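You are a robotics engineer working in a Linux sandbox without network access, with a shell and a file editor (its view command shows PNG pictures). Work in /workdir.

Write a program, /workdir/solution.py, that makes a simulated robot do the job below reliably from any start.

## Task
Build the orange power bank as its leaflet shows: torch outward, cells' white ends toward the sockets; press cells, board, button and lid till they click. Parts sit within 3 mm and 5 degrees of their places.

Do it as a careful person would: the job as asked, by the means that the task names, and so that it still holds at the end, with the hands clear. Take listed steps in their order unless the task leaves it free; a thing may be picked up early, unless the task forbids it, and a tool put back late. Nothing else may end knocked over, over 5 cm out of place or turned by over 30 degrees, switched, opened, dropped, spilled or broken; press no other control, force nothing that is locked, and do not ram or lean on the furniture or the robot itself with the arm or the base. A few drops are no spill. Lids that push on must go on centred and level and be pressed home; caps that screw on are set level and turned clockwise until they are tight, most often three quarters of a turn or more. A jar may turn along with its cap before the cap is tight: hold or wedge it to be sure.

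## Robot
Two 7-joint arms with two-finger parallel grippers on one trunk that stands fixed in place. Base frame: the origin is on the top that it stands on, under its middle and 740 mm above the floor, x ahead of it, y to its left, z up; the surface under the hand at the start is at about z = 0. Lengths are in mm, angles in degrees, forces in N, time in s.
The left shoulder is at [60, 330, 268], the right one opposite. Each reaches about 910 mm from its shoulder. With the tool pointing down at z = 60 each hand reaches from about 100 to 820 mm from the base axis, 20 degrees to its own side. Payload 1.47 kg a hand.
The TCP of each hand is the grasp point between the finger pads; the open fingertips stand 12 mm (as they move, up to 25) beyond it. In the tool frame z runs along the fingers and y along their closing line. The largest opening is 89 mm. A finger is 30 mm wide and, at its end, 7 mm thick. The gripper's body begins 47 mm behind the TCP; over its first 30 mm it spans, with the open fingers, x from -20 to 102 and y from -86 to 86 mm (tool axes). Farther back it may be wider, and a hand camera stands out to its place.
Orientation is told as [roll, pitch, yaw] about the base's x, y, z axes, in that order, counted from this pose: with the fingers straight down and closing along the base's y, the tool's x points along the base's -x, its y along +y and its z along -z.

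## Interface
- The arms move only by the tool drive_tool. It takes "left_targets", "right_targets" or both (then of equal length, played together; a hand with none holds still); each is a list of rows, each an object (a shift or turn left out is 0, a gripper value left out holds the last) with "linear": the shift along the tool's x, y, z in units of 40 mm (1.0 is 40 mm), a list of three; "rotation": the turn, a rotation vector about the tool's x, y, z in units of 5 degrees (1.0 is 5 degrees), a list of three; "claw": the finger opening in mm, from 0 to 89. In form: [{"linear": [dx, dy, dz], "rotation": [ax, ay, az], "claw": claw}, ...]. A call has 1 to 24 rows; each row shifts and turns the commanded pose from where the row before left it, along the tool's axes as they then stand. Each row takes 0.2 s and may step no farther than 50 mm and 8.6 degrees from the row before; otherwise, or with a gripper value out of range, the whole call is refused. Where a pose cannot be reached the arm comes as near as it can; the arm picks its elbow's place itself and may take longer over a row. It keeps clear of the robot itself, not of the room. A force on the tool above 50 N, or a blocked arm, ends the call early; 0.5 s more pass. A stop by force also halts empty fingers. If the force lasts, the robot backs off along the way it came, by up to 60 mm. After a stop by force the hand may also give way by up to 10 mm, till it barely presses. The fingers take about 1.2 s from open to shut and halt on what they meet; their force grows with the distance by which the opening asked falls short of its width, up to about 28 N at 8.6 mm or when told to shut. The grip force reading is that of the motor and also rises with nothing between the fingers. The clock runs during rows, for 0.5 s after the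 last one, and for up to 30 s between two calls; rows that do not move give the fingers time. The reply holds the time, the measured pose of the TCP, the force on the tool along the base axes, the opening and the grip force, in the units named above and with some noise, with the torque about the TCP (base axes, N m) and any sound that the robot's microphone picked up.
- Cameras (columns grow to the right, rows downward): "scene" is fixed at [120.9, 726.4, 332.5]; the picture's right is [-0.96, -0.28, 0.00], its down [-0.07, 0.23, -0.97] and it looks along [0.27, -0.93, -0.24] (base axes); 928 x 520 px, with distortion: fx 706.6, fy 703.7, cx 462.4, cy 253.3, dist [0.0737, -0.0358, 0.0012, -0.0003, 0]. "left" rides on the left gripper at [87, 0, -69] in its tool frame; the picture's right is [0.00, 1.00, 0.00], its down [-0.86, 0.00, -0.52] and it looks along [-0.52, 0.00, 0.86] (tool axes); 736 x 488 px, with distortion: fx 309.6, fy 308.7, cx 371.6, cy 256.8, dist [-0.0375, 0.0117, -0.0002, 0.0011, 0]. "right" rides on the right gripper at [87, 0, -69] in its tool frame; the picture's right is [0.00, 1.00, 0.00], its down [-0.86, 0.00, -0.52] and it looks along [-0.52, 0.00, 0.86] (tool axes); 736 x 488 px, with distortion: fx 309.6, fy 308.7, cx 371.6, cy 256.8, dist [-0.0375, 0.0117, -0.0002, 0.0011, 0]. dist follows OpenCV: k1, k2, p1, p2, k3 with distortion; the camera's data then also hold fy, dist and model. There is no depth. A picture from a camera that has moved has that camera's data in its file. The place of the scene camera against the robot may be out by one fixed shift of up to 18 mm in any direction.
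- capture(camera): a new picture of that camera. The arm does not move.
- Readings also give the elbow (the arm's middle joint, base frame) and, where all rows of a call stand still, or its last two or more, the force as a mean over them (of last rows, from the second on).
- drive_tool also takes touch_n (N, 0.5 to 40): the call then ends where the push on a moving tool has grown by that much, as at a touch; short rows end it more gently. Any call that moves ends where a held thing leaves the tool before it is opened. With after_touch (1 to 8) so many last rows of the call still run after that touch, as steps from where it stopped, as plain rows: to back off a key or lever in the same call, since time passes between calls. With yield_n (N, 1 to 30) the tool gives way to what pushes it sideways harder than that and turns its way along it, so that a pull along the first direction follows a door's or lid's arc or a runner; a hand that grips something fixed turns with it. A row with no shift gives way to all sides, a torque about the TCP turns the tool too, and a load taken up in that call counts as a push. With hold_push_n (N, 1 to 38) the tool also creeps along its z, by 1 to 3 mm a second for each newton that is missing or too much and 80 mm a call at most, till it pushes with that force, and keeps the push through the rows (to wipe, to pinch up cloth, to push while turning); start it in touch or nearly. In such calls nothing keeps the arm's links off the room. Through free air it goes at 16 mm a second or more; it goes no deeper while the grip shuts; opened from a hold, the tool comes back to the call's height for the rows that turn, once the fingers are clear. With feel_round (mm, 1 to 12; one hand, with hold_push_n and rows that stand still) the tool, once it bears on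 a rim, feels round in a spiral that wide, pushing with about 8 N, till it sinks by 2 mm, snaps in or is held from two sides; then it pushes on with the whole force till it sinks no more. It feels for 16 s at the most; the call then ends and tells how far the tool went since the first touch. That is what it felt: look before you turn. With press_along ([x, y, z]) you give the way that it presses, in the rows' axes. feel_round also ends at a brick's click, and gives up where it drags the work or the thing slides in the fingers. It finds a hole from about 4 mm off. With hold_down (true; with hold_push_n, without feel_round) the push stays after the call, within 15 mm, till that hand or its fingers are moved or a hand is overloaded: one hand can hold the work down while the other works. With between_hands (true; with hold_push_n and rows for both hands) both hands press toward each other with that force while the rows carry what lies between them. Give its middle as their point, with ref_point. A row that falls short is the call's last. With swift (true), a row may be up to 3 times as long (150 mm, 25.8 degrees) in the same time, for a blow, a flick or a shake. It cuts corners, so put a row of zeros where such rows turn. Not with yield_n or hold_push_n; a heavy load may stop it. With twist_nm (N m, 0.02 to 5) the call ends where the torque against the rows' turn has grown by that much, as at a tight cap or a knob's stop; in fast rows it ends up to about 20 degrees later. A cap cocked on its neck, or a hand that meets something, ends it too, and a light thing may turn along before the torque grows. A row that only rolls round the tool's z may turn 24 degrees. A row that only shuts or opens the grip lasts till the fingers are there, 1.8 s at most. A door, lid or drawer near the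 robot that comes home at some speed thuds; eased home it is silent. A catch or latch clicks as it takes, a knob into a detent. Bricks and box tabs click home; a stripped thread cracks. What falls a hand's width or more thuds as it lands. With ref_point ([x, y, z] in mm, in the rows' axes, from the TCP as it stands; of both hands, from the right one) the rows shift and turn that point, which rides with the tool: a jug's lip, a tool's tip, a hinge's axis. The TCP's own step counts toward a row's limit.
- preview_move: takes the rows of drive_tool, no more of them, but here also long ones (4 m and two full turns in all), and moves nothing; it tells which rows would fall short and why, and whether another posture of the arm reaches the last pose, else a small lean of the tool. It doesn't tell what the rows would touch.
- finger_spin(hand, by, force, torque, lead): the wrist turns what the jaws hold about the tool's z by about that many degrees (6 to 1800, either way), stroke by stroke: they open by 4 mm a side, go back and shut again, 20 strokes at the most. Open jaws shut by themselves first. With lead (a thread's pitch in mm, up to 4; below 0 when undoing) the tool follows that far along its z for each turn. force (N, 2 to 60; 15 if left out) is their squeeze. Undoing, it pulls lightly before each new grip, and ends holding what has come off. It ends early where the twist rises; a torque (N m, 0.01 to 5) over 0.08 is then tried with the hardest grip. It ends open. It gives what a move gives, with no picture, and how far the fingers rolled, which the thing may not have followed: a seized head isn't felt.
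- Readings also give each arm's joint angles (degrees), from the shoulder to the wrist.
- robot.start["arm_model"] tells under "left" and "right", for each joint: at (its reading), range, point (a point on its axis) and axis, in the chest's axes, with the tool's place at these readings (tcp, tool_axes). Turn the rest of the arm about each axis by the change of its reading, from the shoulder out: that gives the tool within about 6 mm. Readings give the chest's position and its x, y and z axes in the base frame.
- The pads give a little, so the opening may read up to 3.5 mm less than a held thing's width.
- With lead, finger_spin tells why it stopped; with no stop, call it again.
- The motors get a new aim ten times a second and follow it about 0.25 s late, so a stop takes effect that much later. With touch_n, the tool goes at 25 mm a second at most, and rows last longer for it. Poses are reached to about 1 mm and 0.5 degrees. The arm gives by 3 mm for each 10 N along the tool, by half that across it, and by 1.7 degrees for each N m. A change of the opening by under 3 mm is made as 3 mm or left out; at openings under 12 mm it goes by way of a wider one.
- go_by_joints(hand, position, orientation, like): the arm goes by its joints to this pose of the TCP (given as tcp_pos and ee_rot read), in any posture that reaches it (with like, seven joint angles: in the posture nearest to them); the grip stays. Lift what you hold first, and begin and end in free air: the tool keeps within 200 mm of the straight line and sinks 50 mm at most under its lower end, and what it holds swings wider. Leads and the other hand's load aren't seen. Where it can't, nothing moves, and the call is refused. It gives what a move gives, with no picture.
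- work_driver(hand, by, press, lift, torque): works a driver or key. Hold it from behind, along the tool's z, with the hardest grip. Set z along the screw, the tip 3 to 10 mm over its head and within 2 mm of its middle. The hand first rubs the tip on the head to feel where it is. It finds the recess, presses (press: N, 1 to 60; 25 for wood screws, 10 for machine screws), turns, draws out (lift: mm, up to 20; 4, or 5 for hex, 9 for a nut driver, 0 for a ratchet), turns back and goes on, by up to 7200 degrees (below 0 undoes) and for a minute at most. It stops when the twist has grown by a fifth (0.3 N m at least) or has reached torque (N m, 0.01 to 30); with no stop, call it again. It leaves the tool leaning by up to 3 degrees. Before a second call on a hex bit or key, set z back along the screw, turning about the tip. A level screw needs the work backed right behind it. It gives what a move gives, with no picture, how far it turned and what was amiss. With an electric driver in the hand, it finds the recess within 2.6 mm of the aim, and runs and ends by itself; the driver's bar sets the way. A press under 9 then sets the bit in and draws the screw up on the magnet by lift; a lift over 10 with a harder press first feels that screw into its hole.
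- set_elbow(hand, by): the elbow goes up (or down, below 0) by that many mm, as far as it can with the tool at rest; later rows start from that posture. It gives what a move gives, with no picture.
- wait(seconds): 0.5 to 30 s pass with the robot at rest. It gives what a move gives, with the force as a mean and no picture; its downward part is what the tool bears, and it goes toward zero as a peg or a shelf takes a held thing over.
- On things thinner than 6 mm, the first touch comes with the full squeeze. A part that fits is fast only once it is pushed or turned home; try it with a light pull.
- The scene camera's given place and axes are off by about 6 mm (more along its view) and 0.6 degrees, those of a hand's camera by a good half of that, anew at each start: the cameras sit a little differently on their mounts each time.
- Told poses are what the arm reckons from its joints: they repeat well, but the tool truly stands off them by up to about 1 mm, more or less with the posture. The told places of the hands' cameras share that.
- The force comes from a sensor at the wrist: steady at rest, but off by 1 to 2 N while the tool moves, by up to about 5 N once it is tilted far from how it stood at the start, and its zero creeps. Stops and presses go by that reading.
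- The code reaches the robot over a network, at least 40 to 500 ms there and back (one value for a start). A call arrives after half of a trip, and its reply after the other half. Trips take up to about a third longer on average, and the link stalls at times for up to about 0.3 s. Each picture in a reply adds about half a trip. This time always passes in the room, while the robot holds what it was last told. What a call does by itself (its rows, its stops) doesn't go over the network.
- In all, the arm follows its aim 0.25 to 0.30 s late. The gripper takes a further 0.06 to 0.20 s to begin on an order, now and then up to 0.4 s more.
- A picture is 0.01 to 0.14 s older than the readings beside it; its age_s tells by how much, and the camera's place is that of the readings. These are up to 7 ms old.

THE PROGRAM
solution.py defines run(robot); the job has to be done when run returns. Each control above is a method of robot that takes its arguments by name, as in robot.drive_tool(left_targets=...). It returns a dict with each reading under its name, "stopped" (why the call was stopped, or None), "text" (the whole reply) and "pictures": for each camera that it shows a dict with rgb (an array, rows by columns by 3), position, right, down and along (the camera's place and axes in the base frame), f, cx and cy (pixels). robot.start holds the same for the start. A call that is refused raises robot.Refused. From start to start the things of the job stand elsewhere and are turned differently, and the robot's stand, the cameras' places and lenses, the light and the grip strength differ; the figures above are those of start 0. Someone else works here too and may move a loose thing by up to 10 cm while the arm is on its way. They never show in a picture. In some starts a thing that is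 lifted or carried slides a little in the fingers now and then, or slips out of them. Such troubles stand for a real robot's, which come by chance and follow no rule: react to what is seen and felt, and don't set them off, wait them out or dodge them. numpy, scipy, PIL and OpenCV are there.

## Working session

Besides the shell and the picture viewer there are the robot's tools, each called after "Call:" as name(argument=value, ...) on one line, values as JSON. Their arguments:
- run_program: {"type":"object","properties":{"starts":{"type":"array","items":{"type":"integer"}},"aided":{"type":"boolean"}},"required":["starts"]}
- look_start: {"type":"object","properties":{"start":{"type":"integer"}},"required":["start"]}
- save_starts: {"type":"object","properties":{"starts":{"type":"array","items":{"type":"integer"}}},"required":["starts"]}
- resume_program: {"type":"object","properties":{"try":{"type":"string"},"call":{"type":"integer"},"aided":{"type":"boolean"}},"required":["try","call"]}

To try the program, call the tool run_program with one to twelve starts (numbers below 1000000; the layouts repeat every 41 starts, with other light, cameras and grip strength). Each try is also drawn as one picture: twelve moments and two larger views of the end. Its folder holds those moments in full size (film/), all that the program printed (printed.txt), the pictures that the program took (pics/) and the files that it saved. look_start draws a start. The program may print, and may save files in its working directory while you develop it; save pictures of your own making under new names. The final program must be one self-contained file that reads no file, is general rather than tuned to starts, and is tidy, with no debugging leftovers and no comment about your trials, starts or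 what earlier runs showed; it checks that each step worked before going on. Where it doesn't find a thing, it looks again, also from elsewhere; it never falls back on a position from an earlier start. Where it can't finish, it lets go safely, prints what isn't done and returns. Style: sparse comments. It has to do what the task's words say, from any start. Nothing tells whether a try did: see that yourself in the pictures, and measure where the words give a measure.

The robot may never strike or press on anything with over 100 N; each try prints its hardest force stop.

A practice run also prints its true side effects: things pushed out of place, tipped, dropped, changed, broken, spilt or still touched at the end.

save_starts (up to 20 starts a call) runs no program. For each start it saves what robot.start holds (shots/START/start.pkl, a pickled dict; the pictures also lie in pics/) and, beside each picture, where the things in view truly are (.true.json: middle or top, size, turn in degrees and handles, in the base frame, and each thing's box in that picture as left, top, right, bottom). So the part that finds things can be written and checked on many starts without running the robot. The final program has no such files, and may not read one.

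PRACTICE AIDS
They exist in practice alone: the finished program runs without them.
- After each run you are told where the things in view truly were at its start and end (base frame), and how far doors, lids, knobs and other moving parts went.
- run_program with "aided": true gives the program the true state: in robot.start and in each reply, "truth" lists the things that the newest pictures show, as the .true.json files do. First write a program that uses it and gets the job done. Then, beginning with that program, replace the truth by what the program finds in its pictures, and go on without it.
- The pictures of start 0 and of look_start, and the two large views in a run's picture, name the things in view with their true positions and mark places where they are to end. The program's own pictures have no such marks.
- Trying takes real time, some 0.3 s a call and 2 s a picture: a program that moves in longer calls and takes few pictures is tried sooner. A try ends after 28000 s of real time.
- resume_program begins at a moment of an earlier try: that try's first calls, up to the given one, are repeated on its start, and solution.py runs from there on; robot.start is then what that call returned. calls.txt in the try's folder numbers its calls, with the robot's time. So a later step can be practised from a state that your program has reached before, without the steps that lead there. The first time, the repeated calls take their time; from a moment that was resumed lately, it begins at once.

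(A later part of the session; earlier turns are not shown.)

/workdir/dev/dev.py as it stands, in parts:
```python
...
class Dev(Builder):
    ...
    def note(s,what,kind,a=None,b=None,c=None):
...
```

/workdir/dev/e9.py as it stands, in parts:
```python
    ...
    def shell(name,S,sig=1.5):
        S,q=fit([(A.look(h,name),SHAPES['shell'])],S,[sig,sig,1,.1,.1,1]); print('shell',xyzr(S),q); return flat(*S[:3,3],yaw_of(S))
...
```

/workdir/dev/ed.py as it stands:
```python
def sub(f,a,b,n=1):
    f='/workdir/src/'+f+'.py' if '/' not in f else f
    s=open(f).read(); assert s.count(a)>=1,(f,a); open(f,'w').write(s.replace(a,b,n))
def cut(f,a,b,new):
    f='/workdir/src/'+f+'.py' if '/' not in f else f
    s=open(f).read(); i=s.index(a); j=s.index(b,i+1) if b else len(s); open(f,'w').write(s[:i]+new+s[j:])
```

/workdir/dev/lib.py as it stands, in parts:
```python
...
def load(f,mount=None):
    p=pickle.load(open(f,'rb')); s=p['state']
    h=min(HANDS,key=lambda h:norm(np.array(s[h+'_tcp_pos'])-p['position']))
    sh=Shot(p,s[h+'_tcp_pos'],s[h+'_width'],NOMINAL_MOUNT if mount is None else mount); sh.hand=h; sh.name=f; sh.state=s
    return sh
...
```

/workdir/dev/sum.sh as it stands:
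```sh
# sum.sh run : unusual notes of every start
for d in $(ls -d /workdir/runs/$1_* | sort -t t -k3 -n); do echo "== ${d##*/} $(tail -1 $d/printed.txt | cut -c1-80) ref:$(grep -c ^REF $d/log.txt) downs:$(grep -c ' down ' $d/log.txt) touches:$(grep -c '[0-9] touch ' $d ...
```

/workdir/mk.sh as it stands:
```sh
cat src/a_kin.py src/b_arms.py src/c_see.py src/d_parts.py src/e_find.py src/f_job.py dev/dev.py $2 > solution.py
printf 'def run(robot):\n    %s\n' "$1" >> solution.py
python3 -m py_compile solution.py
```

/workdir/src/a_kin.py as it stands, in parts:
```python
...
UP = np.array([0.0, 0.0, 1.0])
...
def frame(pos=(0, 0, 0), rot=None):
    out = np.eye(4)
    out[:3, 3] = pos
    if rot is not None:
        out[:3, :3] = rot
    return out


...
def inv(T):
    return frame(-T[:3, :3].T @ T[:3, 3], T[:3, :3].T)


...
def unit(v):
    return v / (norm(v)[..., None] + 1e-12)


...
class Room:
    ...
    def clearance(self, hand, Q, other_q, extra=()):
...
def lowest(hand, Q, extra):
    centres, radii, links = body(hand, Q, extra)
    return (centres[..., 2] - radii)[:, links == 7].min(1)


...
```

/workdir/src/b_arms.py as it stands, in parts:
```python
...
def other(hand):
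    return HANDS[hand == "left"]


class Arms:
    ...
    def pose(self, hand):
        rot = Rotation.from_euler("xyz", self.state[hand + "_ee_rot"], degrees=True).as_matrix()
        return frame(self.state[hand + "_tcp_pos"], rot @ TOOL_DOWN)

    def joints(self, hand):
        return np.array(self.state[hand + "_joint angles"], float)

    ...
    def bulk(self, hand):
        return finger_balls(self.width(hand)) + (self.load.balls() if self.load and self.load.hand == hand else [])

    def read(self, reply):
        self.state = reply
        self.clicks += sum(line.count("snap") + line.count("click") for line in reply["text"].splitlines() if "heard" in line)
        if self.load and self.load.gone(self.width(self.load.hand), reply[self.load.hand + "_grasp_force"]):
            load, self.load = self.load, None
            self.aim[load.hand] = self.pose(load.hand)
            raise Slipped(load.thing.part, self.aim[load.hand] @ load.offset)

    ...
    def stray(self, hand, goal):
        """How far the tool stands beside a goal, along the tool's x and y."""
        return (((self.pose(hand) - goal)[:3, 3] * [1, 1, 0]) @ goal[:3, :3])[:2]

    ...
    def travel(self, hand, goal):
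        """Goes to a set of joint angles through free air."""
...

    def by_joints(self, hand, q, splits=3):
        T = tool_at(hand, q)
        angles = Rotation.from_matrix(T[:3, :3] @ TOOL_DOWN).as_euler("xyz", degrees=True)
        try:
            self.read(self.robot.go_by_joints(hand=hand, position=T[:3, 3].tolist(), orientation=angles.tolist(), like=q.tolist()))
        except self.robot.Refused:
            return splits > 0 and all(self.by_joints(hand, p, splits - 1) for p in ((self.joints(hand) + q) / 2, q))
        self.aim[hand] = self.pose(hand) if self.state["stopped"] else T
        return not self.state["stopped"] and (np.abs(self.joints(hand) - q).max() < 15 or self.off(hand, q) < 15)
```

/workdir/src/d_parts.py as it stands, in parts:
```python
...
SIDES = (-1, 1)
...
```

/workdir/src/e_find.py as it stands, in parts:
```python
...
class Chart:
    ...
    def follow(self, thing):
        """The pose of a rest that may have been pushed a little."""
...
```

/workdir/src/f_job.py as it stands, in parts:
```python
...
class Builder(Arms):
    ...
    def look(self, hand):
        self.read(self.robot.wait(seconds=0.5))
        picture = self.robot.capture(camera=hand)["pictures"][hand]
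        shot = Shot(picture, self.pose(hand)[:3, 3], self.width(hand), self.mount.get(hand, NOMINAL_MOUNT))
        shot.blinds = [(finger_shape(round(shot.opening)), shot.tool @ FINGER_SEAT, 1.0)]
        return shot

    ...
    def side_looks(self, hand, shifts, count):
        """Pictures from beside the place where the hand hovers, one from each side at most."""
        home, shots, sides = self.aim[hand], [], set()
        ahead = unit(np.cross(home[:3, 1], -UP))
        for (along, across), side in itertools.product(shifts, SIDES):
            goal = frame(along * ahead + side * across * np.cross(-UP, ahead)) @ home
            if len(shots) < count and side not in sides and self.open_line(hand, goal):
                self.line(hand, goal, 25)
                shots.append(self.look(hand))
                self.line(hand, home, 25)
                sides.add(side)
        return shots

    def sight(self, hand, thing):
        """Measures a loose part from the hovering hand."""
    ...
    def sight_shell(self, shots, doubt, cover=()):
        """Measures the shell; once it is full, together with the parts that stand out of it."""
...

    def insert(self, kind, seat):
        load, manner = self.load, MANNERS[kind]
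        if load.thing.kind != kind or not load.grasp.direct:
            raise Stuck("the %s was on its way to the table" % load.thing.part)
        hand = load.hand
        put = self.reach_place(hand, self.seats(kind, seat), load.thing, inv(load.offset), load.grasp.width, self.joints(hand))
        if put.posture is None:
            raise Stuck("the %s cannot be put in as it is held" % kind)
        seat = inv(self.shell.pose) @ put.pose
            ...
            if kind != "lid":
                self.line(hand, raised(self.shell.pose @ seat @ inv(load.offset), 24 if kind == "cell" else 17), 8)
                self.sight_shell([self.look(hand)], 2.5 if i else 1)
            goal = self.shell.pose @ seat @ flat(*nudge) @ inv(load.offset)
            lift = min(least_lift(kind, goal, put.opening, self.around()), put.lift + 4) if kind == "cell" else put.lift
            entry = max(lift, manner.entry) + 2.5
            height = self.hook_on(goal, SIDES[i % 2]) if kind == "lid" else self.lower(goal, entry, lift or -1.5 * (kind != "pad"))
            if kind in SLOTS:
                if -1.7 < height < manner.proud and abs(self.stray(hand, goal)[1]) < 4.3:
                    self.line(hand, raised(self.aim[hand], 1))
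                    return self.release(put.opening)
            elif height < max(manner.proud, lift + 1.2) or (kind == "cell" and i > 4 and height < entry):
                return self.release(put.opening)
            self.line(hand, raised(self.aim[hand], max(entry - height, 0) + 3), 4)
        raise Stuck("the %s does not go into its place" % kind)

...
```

```bash
cd /workdir; python3 - <<'E'
exec(open('/workdir/dev/ed.py').read())
sub('b_arms','''    def by_joints(self, hand, q, splits=3):''','''    def glide(self, hand, goal):
        """Goes to a nearby pose by the joints, since rows may swing the elbow. Tells whether it could."""
        Q, ok = follow(hand, self.joints(hand), goal)
        way = np.linspace(self.joints(hand), Q[0], 7)
        heights = lowest(hand, way, self.bulk(hand))
        return (ok[0] and Q[0, 3] > 20 and heights.min() > heights[0] - 6
                and self.room.clearance(hand, way[1:], self.joints(other(hand)), self.bulk(hand)).min() > 2
                and self.by_joints(hand, Q[0], 0))

    def by_joints(self, hand, q, splits=3):''')
cut('f_job','''        home, shots, sides = self.aim[hand], [], set()''','''        return shots

    def sight(''','''        home, posture, shots = self.aim[hand], self.joints(hand), {}
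        ahead = unit(np.cross(home[:3, 1], -UP))
        for (along, across), side in itertools.product(shifts, SIDES):
            if len(shots) < count and side not in shots:
                if self.glide(hand, frame(along * ahead + side * across * np.cross(-UP, ahead)) @ home):
                    shots[side] = self.look(hand)
                self.travel(hand, posture)
''')
sub('f_job','''        return shots

    def sight(''','''        return list(shots.values())

    def sight(''')
sub('f_job','''                if -1.7 < height < manner.proud and abs(self.stray(hand, goal)[1]) < 4.3:
''','''                if -1.7 < height < manner.proud and self.in_slot(seat):
''')
sub('f_job','''    def insert(self, kind, seat):''','''    def in_slot(self, seat):
        """Whether the held plate has sunk into its slot and not beside it. Feeling for the slot may have dragged the shell."""
        self.sight_shell([self.look(self.load.hand)], 3)
        off = inv(self.shell.pose @ seat) @ self.pose(self.load.hand) @ self.load.offset
        self.note("slot", self.load.thing.kind, round(off[0, 3], 1), round(off[1, 3], 1))
        return abs(off[0, 3]) < 2.4

    def insert(self, kind, seat):''')
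E
sh mk.sh 'attempt(Dev(robot))'; grep -E "^>>" runs/053_start84/log.txt | sed -n '/STEP 11/,$p' | grep -E "down|again" | cut -c1-120; grep -h "down lid" runs/053_*/log.txt | grep -v -- "-4 $" | awk '{$1=$1};1' | sed 's/\[ */[/' | awk '{printf "%s ", -$7}'; echo; grep -h "check lid" runs/053_*/log.txt | cut -c1-75 | head -4; grep -c "feel" runs/053_*/log.txt | tr '\n' ' '
```

```text
>> #552 down lid [-1.87  0.27 -7.22 -0.3  -0.8   0.  ] -1 
>> #576 down lid [ 1.46 -0.1  -3.9   0.    2.7  -0.01] 1 
>> #598 down lid [-2.62 -0.09 -4.31  0.1   2.76 -0.12] -1 
>> #620 down lid [ 1.6  -0.16 -4.17 -0.09  2.66 -0.21] 1 
>> #621 again the lid does not go into its place
>> #631 down lid [ 0.6   0.12  0.96  0.1  -0.04  0.19] -4 
>> #696 down lid [ 1.98 -0.64 -0.94 -0.   -0.32  0.09] -1 
2.15 2.61 7.22 3.9 4.31 4.17 0.94 2.51 1.95 1.91 0.54 0.86 3.19 1.78 2.51 
>> #553 check lid [ 0.88 -0.32  0.45  0.07 -0.14 -0.09] 1.0 | true-fit [-0.
>> #589 check lid [-0.33 -0.03  0.91  0.16  0.32 -0.11] 1.0 | true-fit [0.1
>> #702 check lid [-0.19  0.27  0.33 -0.11  0.54 -0.17] 1.0 | true-fit [-0.
>> #571 check lid [-0.11 -0.44  0.72  0.19 -0.02  0.11] 1.0 | true-fit [-0.
runs/053_start82/log.txt:6 runs/053_start83/log.txt:0 runs/053_start84/log.txt:6 runs/053_start85/log.txt:2 runs/053_start86/log.txt:4 runs/053_start87/log.txt:2 runs/053_start88/log.txt:2 runs/053_start89/log.txt:0 runs/053_start90/log.txt:2 runs/053_start91/log.txt:2 
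```

Call:
run_program(starts=[83,84,92,93,94,95], aided=true)

```text
start 83: the program ran to its end; ended at 1445 s after 762 calls; force stops 0; side effects: none; picture: runs/054_start83/film.png
truly, at the start (base frame, mm): orange bank shell middle [266.0, -168.0, 6.0], turned -5.0 degrees; white torch plate middle [227.0, -338.0, 15.0], turned -99.0 degrees; blue contact plate middle [221.0, -375.0, 15.0], turned -99.0 degrees; black socket plate middle [216.0, -413.0, 15.0], turned -99.0 degrees; grey foam pad middle [418.0, -360.0, 15.0], turned -87.0 degrees; grey foam pad middle [480.0, -357.0, 15.0], turned -87.0 degrees; green battery cell middle [277.0, -263.0, 9.0], turned 17.0 degrees; green battery cell middle [475.0, -51.0, 9.0], turned 105.0 degrees; green battery cell middle [164.0, 18.0, 9.0], turned -40.0 degrees; green battery cell middle [260.0, 78.0, 9.0], turned 175.0 degrees; red power board middle [321.0, -345.0, 17.0], turned -76.0 degrees; yellow push button middle [449.0, -472.0, 7.0], turned 137.0 degrees; orange bank lid middle [408.0, -182.0, 7.0], turned -89.0 degrees; leaflet middle [622.0, -166.0, 133.0], turned -91.0 degrees; white cell rest middle [305.0, -5.0, 3.0], turned -90.0 degrees; grey plate rest middle [221.0, -375.0, 5.0], turned -99.0 degrees
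truly, at the end (base frame, mm): orange bank shell middle [269.0, -165.0, 6.0], turned -5.0 degrees; red power board middle [340.0, -171.0, 14.0], turned -5.0 degrees; yellow push button middle [332.0, -171.0, 21.0], turned 95.0 degrees; orange bank lid middle [269.0, -165.0, 20.0], turned -5.0 degrees; purple back cover middle [325.0, 400.0, 35.0], turned -90.0 degrees; leaflet middle [619.0, 400.0, 133.0], turned -90.0 degrees; red scrap tray middle [380.0, 555.0, 10.0], turned -90.0 degrees; clamped phone middle [329.0, 400.0, 19.0], turned -90.0 degrees
DONE

start 84: the program ran to its end; ended at 840 s after 594 calls; force stops 0; side effects: none; picture: runs/054_start84/film.png
truly, at the start (base frame, mm): orange bank shell middle [125.0, -162.0, 6.0], turned -100.0 degrees; white torch plate middle [257.0, -269.0, 15.0], turned -96.0 degrees; blue contact plate middle [253.0, -307.0, 15.0], turned -96.0 degrees; black socket plate middle [249.0, -345.0, 15.0], turned -96.0 degrees; grey foam pad middle [359.0, -370.0, 15.0], turned -95.0 degrees; grey foam pad middle [421.0, -376.0, 15.0], turned -95.0 degrees; green battery cell middle [419.0, -67.0, 9.0], turned 85.0 degrees; green battery cell middle [155.0, 92.0, 9.0], turned -54.0 degrees; green battery cell middle [248.0, -189.0, 9.0], turned 109.0 degrees; green battery cell middle [308.0, -117.0, 9.0], turned -85.0 degrees; red power board middle [435.0, -191.0, 17.0], turned -71.0 degrees; yellow push button middle [371.0, -277.0, 7.0], turned -64.0 degrees; orange bank lid middle [453.0, 148.0, 7.0], turned 15.0 degrees; foam pad rest middle [390.0, -373.0, 7.0], turned -95.0 degrees; white cell rest middle [305.0, 45.0, 3.0], turned -90.0 degrees; leaflet middle [619.0, -130.0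, 133.0], turned -90.0 degrees
truly, at the end (base frame, mm): orange bank shell middle [148.0, -150.0, 6.0], turned -86.0 degrees; white torch plate middle [142.0, -60.0, 14.0], turned -87.0 degrees; yellow push button middle [151.0, -213.0, 21.0], turned -164.0 degrees; orange bank lid middle [148.0, -150.0, 20.0], turned -87.0 degrees; purple back cover middle [325.0, 450.0, 35.0], turned -90.0 degrees; leaflet middle [619.0, 450.0, 133.0], turned -90.0 degrees; clamped phone middle [329.0, 450.0, 19.0], turned -90.0 degrees; red scrap tray middle [380.0, 605.0, 10.0], turned -90.0 degrees
DONE

start 92: the program ran to its end; ended at 1368 s after 906 calls; force stops 0; side effects: none; picture: runs/054_start92/film.png
truly, at the start (base frame, mm): orange bank shell middle [277.0, -170.0, 6.0], turned 0.0 degrees; white torch plate middle [169.0, -250.0, 15.0], turned -63.0 degrees; blue contact plate middle [186.0, -284.0, 15.0], turned -63.0 degrees; black socket plate middle [203.0, -318.0, 15.0], turned -63.0 degrees; grey foam pad middle [411.0, -303.0, 15.0], turned -93.0 degrees; grey foam pad middle [473.0, -306.0, 15.0], turned -93.0 degrees; green battery cell middle [476.0, -74.0, 9.0], turned 108.0 degrees; green battery cell middle [219.0, 137.0, 9.0], turned 78.0 degrees; green battery cell middle [335.0, 158.0, 9.0], turned 86.0 degrees; green battery cell middle [149.0, 2.0, 9.0], turned 143.0 degrees; red power board middle [299.0, -256.0, 17.0], turned -120.0 degrees; yellow push button middle [370.0, -219.0, 7.0], turned 8.0 degrees; orange bank lid middle [415.0, -120.0, 7.0], turned -90.0 degrees; white cell rest middle [305.0, 45.0, 3.0], turned -90.0 degrees; power board rest middle [300.0, -255.0, 7.0], turned -120.0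 degrees; leaflet middle [619.0, -130.0, 133.0], turned -90.0 degrees
truly, at the end (base frame, mm): orange bank shell middle [278.0, -161.0, 6.0], turned -1.0 degrees; white torch plate middle [187.0, -159.0, 14.0], turned -1.0 degrees; grey foam pad middle [293.0, -118.0, 2.0], turned 177.0 degrees; red power board middle [349.0, -163.0, 14.0], turned 0.0 degrees; yellow push button middle [341.0, -163.0, 21.0], turned 93.0 degrees; orange bank lid middle [278.0, -161.0, 20.0], turned -1.0 degrees; purple back cover middle [325.0, 450.0, 35.0], turned -90.0 degrees; leaflet middle [619.0, 450.0, 133.0], turned -90.0 degrees; clamped phone middle [329.0, 450.0, 19.0], turned -90.0 degrees; red scrap tray middle [380.0, 605.0, 10.0], turned -90.0 degrees
DONE

start 93: the program ran to its end; ended at 768 s after 547 calls; force stops 0; side effects: none; picture: runs/054_start93/film.png
truly, at the start (base frame, mm): orange bank shell middle [339.0, -119.0, 6.0], turned -96.0 degrees; white torch plate middle [203.0, -244.0, 15.0], turned -88.0 degrees; blue contact plate middle [204.0, -282.0, 15.0], turned -88.0 degrees; black socket plate middle [205.0, -320.0, 15.0], turned -88.0 degrees; grey foam pad middle [335.0, -361.0, 15.0], turned -98.0 degrees; grey foam pad middle [397.0, -369.0, 15.0], turned -98.0 degrees; green battery cell middle [232.0, -131.0, 9.0], turned -149.0 degrees; green battery cell middle [158.0, 24.0, 11.0], turned -140.0 degrees; green battery cell middle [255.0, -189.0, 9.0], turned 168.0 degrees; green battery cell middle [467.0, 86.0, 9.0], turned 86.0 degrees; red power board middle [350.0, -273.0, 17.0], turned -78.0 degrees; yellow push button middle [64.0, -243.0, 7.0], turned 11.0 degrees; orange bank lid middle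 [443.0, -162.0, 7.0], turned -97.0 degrees; foam pad rest middle [366.0, -365.0, 7.0], turned -98.0 degrees; power board rest middle [350.0, -272.0, 7.0], turned -78.0 degrees; grey plate rest middle [204.0, -282.0, 5.0], turned -88.0 degrees
truly, at the end (base frame, mm): orange bank shell middle [335.0, -119.0, 6.0], turned -96.0 degrees; white torch plate middle [346.0, -29.0, 14.0], turned -96.0 degrees; blue contact plate middle [337.0, -103.0, 14.0], turned -96.0 degrees; black socket plate middle [325.0, -209.0, 14.0], turned -96.0 degrees; grey foam pad middle [342.0, -66.0, 23.0], turned 84.0 degrees; green battery cell middle [352.0, -67.0, 12.0], turned -96.0 degrees; green battery cell middle [344.0, -139.0, 12.0], turned -96.0 degrees; green battery cell middle [330.0, -65.0, 12.0], turned -96.0 degrees; green battery cell middle [322.0, -137.0, 12.0], turned -96.0 degrees; red power board middle [328.0, -190.0, 14.0], turned -96.0 degrees; yellow push button middle [328.0, -181.0, 21.0], turned -142.0 degrees; orange bank lid middle [335.0, -119.0, 20.0], turned -96.0 degrees; purple back cover middle [325.0, 450.0, 35.0], turned -90.0 degrees; leaflet middle [619.0, 450.0, 133.0], turned -90.0 degrees; clamped phone middle [329.0, 450.0, 19.0], turned -90.0 degrees; red scrap tray middle [380.0, 605.0, 10.0], turned -90.0 degrees
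DONE

start 94: the program ran to its end; ended at 881 s after 512 calls; force stops 0; side effects: none; picture: runs/054_start94/film.png
truly, at the start (base frame, mm): orange bank shell middle [254.0, -65.0, 6.0], turned 2.0 degrees; white torch plate middle [237.0, -203.0, 15.0], turned -97.0 degrees; blue contact plate middle [233.0, -241.0, 15.0], turned -97.0 degrees; black socket plate middle [228.0, -278.0, 15.0], turned -97.0 degrees; grey foam pad middle [283.0, -380.0, 15.0], turned -76.0 degrees; grey foam pad middle [344.0, -365.0, 15.0], turned -76.0 degrees; green battery cell middle [356.0, 30.0, 9.0], turned 159.0 degrees; green battery cell middle [320.0, -155.0, 9.0], turned 46.0 degrees; green battery cell middle [61.0, 100.0, 9.0], turned -124.0 degrees; green battery cell middle [476.0, -101.0, 9.0], turned 113.0 degrees; red power board middle [344.0, -251.0, 17.0], turned -85.0 degrees; yellow push button middle [453.0, -265.0, 7.0], turned -56.0 degrees; orange bank lid middle [407.0, -104.0, 7.0], turned -92.0 degrees; power board rest middle [344.0, -250.0, 7.0], turned -85.0 degrees; foam pad rest middle [314.0, -372.0, 7.0], turned -76.0 degrees; leaflet middle [610.0, -120.0, 133.0], turned -90.0 degrees
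truly, at the end (base frame, mm): orange bank shell middle [257.0, -67.0, 6.0], turned 2.0 degrees; white torch plate middle [167.0, -71.0, 14.0], turned 2.0 degrees; red power board middle [329.0, -65.0, 14.0], turned 3.0 degrees; yellow push button middle [320.0, -65.0, 21.0], turned -142.0 degrees; orange bank lid middle [257.0, -67.0, 20.0], turned 2.0 degrees; purple back cover middle [325.0, 450.0, 35.0], turned -90.0 degrees; leaflet middle [619.0, 450.0, 133.0], turned -90.0 degrees; clamped phone middle [329.0, 450.0, 19.0], turned -90.0 degrees; red scrap tray middle [380.0, 605.0, 10.0], turned -90.0 degrees; port board rest middle [265.0, 585.0, 7.0], turned -90.0 degrees
DONE

start 95: the program ran to its end; ended at 702 s after 557 calls; force stops 0; side effects: none; picture: runs/054_start95/film.png
truly, at the start (base frame, mm): orange bank shell middle [309.0, -130.0, 6.0], turned -84.0 degrees; white torch plate middle [256.0, -257.0, 15.0], turned -89.0 degrees; blue contact plate middle [256.0, -295.0, 15.0], turned -89.0 degrees; black socket plate middle [257.0, -333.0, 15.0], turned -89.0 degrees; grey foam pad middle [413.0, -298.0, 15.0], turned -88.0 degrees; grey foam pad middle [475.0, -295.0, 15.0], turned -88.0 degrees; green battery cell middle [169.0, -139.0, 9.0], turned -113.0 degrees; green battery cell middle [165.0, -217.0, 9.0], turned -26.0 degrees; green battery cell middle [99.0, 48.0, 9.0], turned 109.0 degrees; green battery cell middle [470.0, -32.0, 9.0], turned -89.0 degrees; red power board middle [331.0, -306.0, 17.0], turned -86.0 degrees; yellow push button middle [303.0, -379.0, 7.0], turned -65.0 degrees; orange bank lid middle [402.0, -137.0, 7.0], turned -96.0 degrees; leaflet middle [619.0, -111.0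, 133.0], turned -89.0 degrees; white cell rest middle [305.0, 45.0, 3.0], turned -90.0 degrees; foam pad rest middle [444.0, -297.0, 7.0], turned -88.0 degrees
truly, at the end (base frame, mm): orange bank shell middle [311.0, -129.0, 6.0], turned -85.0 degrees; blue contact plate middle [310.0, -112.0, 14.0], turned -85.0 degrees; black socket plate middle [320.0, -219.0, 14.0], turned -84.0 degrees; grey foam pad middle [306.0, -77.0, 23.0], turned -85.0 degrees; grey foam pad middle [313.0, -149.0, 23.0], turned -85.0 degrees; green battery cell middle [295.0, -77.0, 12.0], turned -84.0 degrees; green battery cell middle [302.0, -149.0, 12.0], turned -85.0 degrees; green battery cell middle [324.0, -147.0, 12.0], turned -84.0 degrees; green battery cell middle [317.0, -75.0, 12.0], turned -85.0 degrees; red power board middle [318.0, -200.0, 14.0], turned -84.0 degrees; yellow push button middle [317.0, -192.0, 21.0], turned -138.0 degrees; orange bank lid middle [311.0, -129.0, 20.0], turned -85.0 degrees; purple back cover middle [325.0, 450.0, 35.0], turned -90.0 degrees; leaflet middle [619.0, 450.0, 133.0], turned -90.0 degrees; clamped phone middle [329.0, 450.0, 19.0], turned -90.0 degrees; red scrap tray middle [380.0, 605.0, 10.0], turned -90.0 degrees
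DONE
```

```bash
cd /workdir; H=30 sh dev/sum.sh 054 | grep -v -E "would fall short|relay none|tool went since|SLIDE|slid " | cut -c1-110 | uniq -c -f1 | cut -c5- | head -48; grep -E "^>>" runs/054_start92/log.txt | sed -n '/STEP 9/,$p' | grep -E "down|again|check|STEP|pressed" | cut -c4-125 | awk '{$1=$1};1'; grep -h " slot " runs/054*/log.txt | awk '{printf "%s ", $6}'
```

```text
  1 == 054_start83 DONE ref:4 downs:15 touches:7
  1 #32 stock 5 1 {'cell': 1}
  1 ODD #161 go_by_joints right ['stopped (right hand): the held thing left the tool; the commanded pose is now th
  1 #161 again the socket plate slipped out of the fingers
  1 #195 plan relay right cost 187 price 72 [ 197.82 -430.11] lift 0.0
  1 #211 again the socket plate lies the other way round
  1 #211 plan relay left cost 164 price 72 [ 197.79 -429.98] lift 0.0
  1 #250 plan relay up right cost 307 price 187 [275. -94.] lift 0.0
  1 ODD #501 go_by_joints right ['stopped (right hand): the held thing left the tool; the commanded pose is now th
  1 #501 again the board slipped out of the fingers
  1 #523 plan relay right cost 73 price 14 [ 360.57 -325.14] lift 0.0
  1 == 054_start84 DONE ref:1 downs:13 touches:7
  1 #26 plan shell 20 20 15 left cost 44 price 30 [ 124.05 -161.19] lift 0.0
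  1 #507 again the lid is not where it was
  1 == 054_start92 DONE ref:1 downs:21 touches:13
  1 #436 again the pad lies askew
  1 #569 again the lid does not click
  1 #569 plan relay left cost 5 price 0 [ 283.19 -168.4 ] lift 0.0
  1 #603 again the shell is not where it was
  1 #618 stock 4 1 {'pad': 1}
  1 #762 again the lid does not click
  1 #762 plan relay left cost 4 price 0 [ 282.11 -164.06] lift 0.0
  1 == 054_start93 DONE ref:2 downs:13 touches:7
  1 #346 plan relay left cost 246 price 73 [ 62.33 -243.77] lift 0.0
  1 == 054_start94 DONE ref:0 downs:12 touches:7
  1 == 054_start95 DONE ref:2 downs:15 touches:7
#376 ==== STEP 9 pad real 534s
#400 down pad [-0.67 -0.3 -0.63 0.05 0.1 -0.24] -0.0
#406 check pad [-0.99 0.28 -0.91 -0.02 -0.03 0.34] 0.97 | true-fit [-0.2 -0.1 0.1] 180 tilt 0
#406 ==== STEP 10 pad real 576s
#430 down pad [ 0.31 0.66 -1.42 -0.25 -0.2 -0.24] -0.0
#436 check pad [ 4.48 -0.53 0.33 0.04 0.58 0.04] 0.92 | true-fit [ 1.2 -0.3 -1. ] -180 tilt 3
#436 again the pad lies askew
#464 down pad [ 0.17 0.72 -1.38 -0.1 -0.3 0.18] -0.0
#470 check pad [-0.17 -0.27 0.5 0.26 1.65 -0.08] 0.92 | true-fit [ 0. -0.4 -1.1] -180 tilt 3
#470 ==== STEP 11 lid real 660s
#504 down lid [ 1.7 -0.09 -1.47 0.1 0.25 0.11] -1
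#510 check lid [ 0.15 0.32 1.49 -0.09 0.64 -0.14] 1.0 | true-fit [-0.3 0.1 -0.2] 0 tilt 1
#529 pressed lid [ 0.21 0.39 -0.92 -1.7 0.3 0.08] (array([-3.9, 6.4, 45.9]), 0)
#548 pressed lid [-0.19 0.85 -0.42 -1.7 1. -0.11] (array([-4.7, 7.1, 45.5]), 0)
#567 pressed lid [ 0.01 0.8 -0.32 -1.5 0.1 0.28] (array([-5.6, 7.1, 45.3]), 0)
#569 again the lid does not click
#594 down lid [ 0.35 0.7 0.69 -0. 0.2 0.17] -4
#603 again the shell is not where it was
#636 check pad [-0.61 0.39 -0.4 -0.01 -0.22 0.23] 0.99 | true-fit [-0.6 -0.6 -0.1] 180 tilt 0
#636 ==== STEP 11 lid real 1058s
#642 check pad [ 1.46 0.52 -0.24 -0.05 0.69 -0.25] 0.68 | true-fit [-9.4 0.3 -0.6] 179 tilt 3
#648 check pad [-0.63 0.4 -0.55 -0.01 -0.16 0.18] 0.99 | true-fit [-0.6 -0.4 -0.3] 180 tilt 0
#678 down lid [ -3.68 0.16 -14.33 -0.2 3.3 0.07] -1
#696 down lid [-1.61 0.34 -1.78 -0.1 -0. 0. ] 1
#702 check lid [ 0.08 -0.36 1.33 -0.16 0.63 0.01] 1.0 | true-fit [-0.2 0.4 -0.1] -0 tilt 1
#721 pressed lid [ 1.39 0.04 -0.96 -1.7 0.3 -0.09] (array([ 1. , 10.2, 47.9]), 0)
#740 pressed lid [ 0.29 0.64 -0.56 -1.8 1. -0.08] (array([-3.4, 8.3, 46.3]), 0)
#760 pressed lid [ 0.99 0.04 -0.16 -1.6 0.2 0. ] (array([-1.2, 10.5, 47.7]), 0)
#762 again the lid does not click
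#791 down lid [ 0.68 0.4 0.74 -0.1 0.1 0.1 ] -4
#800 check pad [ 1.5 0.52 0.03 0.03 0.79 -0.49] 0.65 | true-fit [-8.3 -0.2 -0.4] -180 tilt 3
#806 check pad [-0.71 0.26 -0.42 0.02 0.04 0.22] 0.99 | true-fit [-0.4 0.1 -0.1] -179 tilt 0
#835 down lid [ -4.31 -0.86 -14.46 -0.2 3.6 0.08] -1
#850 down lid [ 3.78 -0.09 -10.59 0.1 -3.67 -0.1 ] 1
#867 down lid [ -3.95 0.73 -12.52 0.01 3.33 -0.17] -1
#885 down lid [-0.99 0.8 -0.48 -0.2 0.33 0.07] 1
#891 check lid [ 0.61 -1.18 0.49 -0. -0.12 -0.17] 1.0 | true-fit [-0.3 0.2 1.6] 0 tilt 0
#901 pressed lid [ 0.42 1. 0.39 -0.5 0.2 0.08] (array([-1.1, 1.7, 17. ]), 1)
-0.3 0.1 -0.1 0.4 0.3 0.5 -0.1 0.2 -0.2 0.3 0.0 0.2 0.1 -0.2 -0.1 0.1 0.1 -0.3 
```

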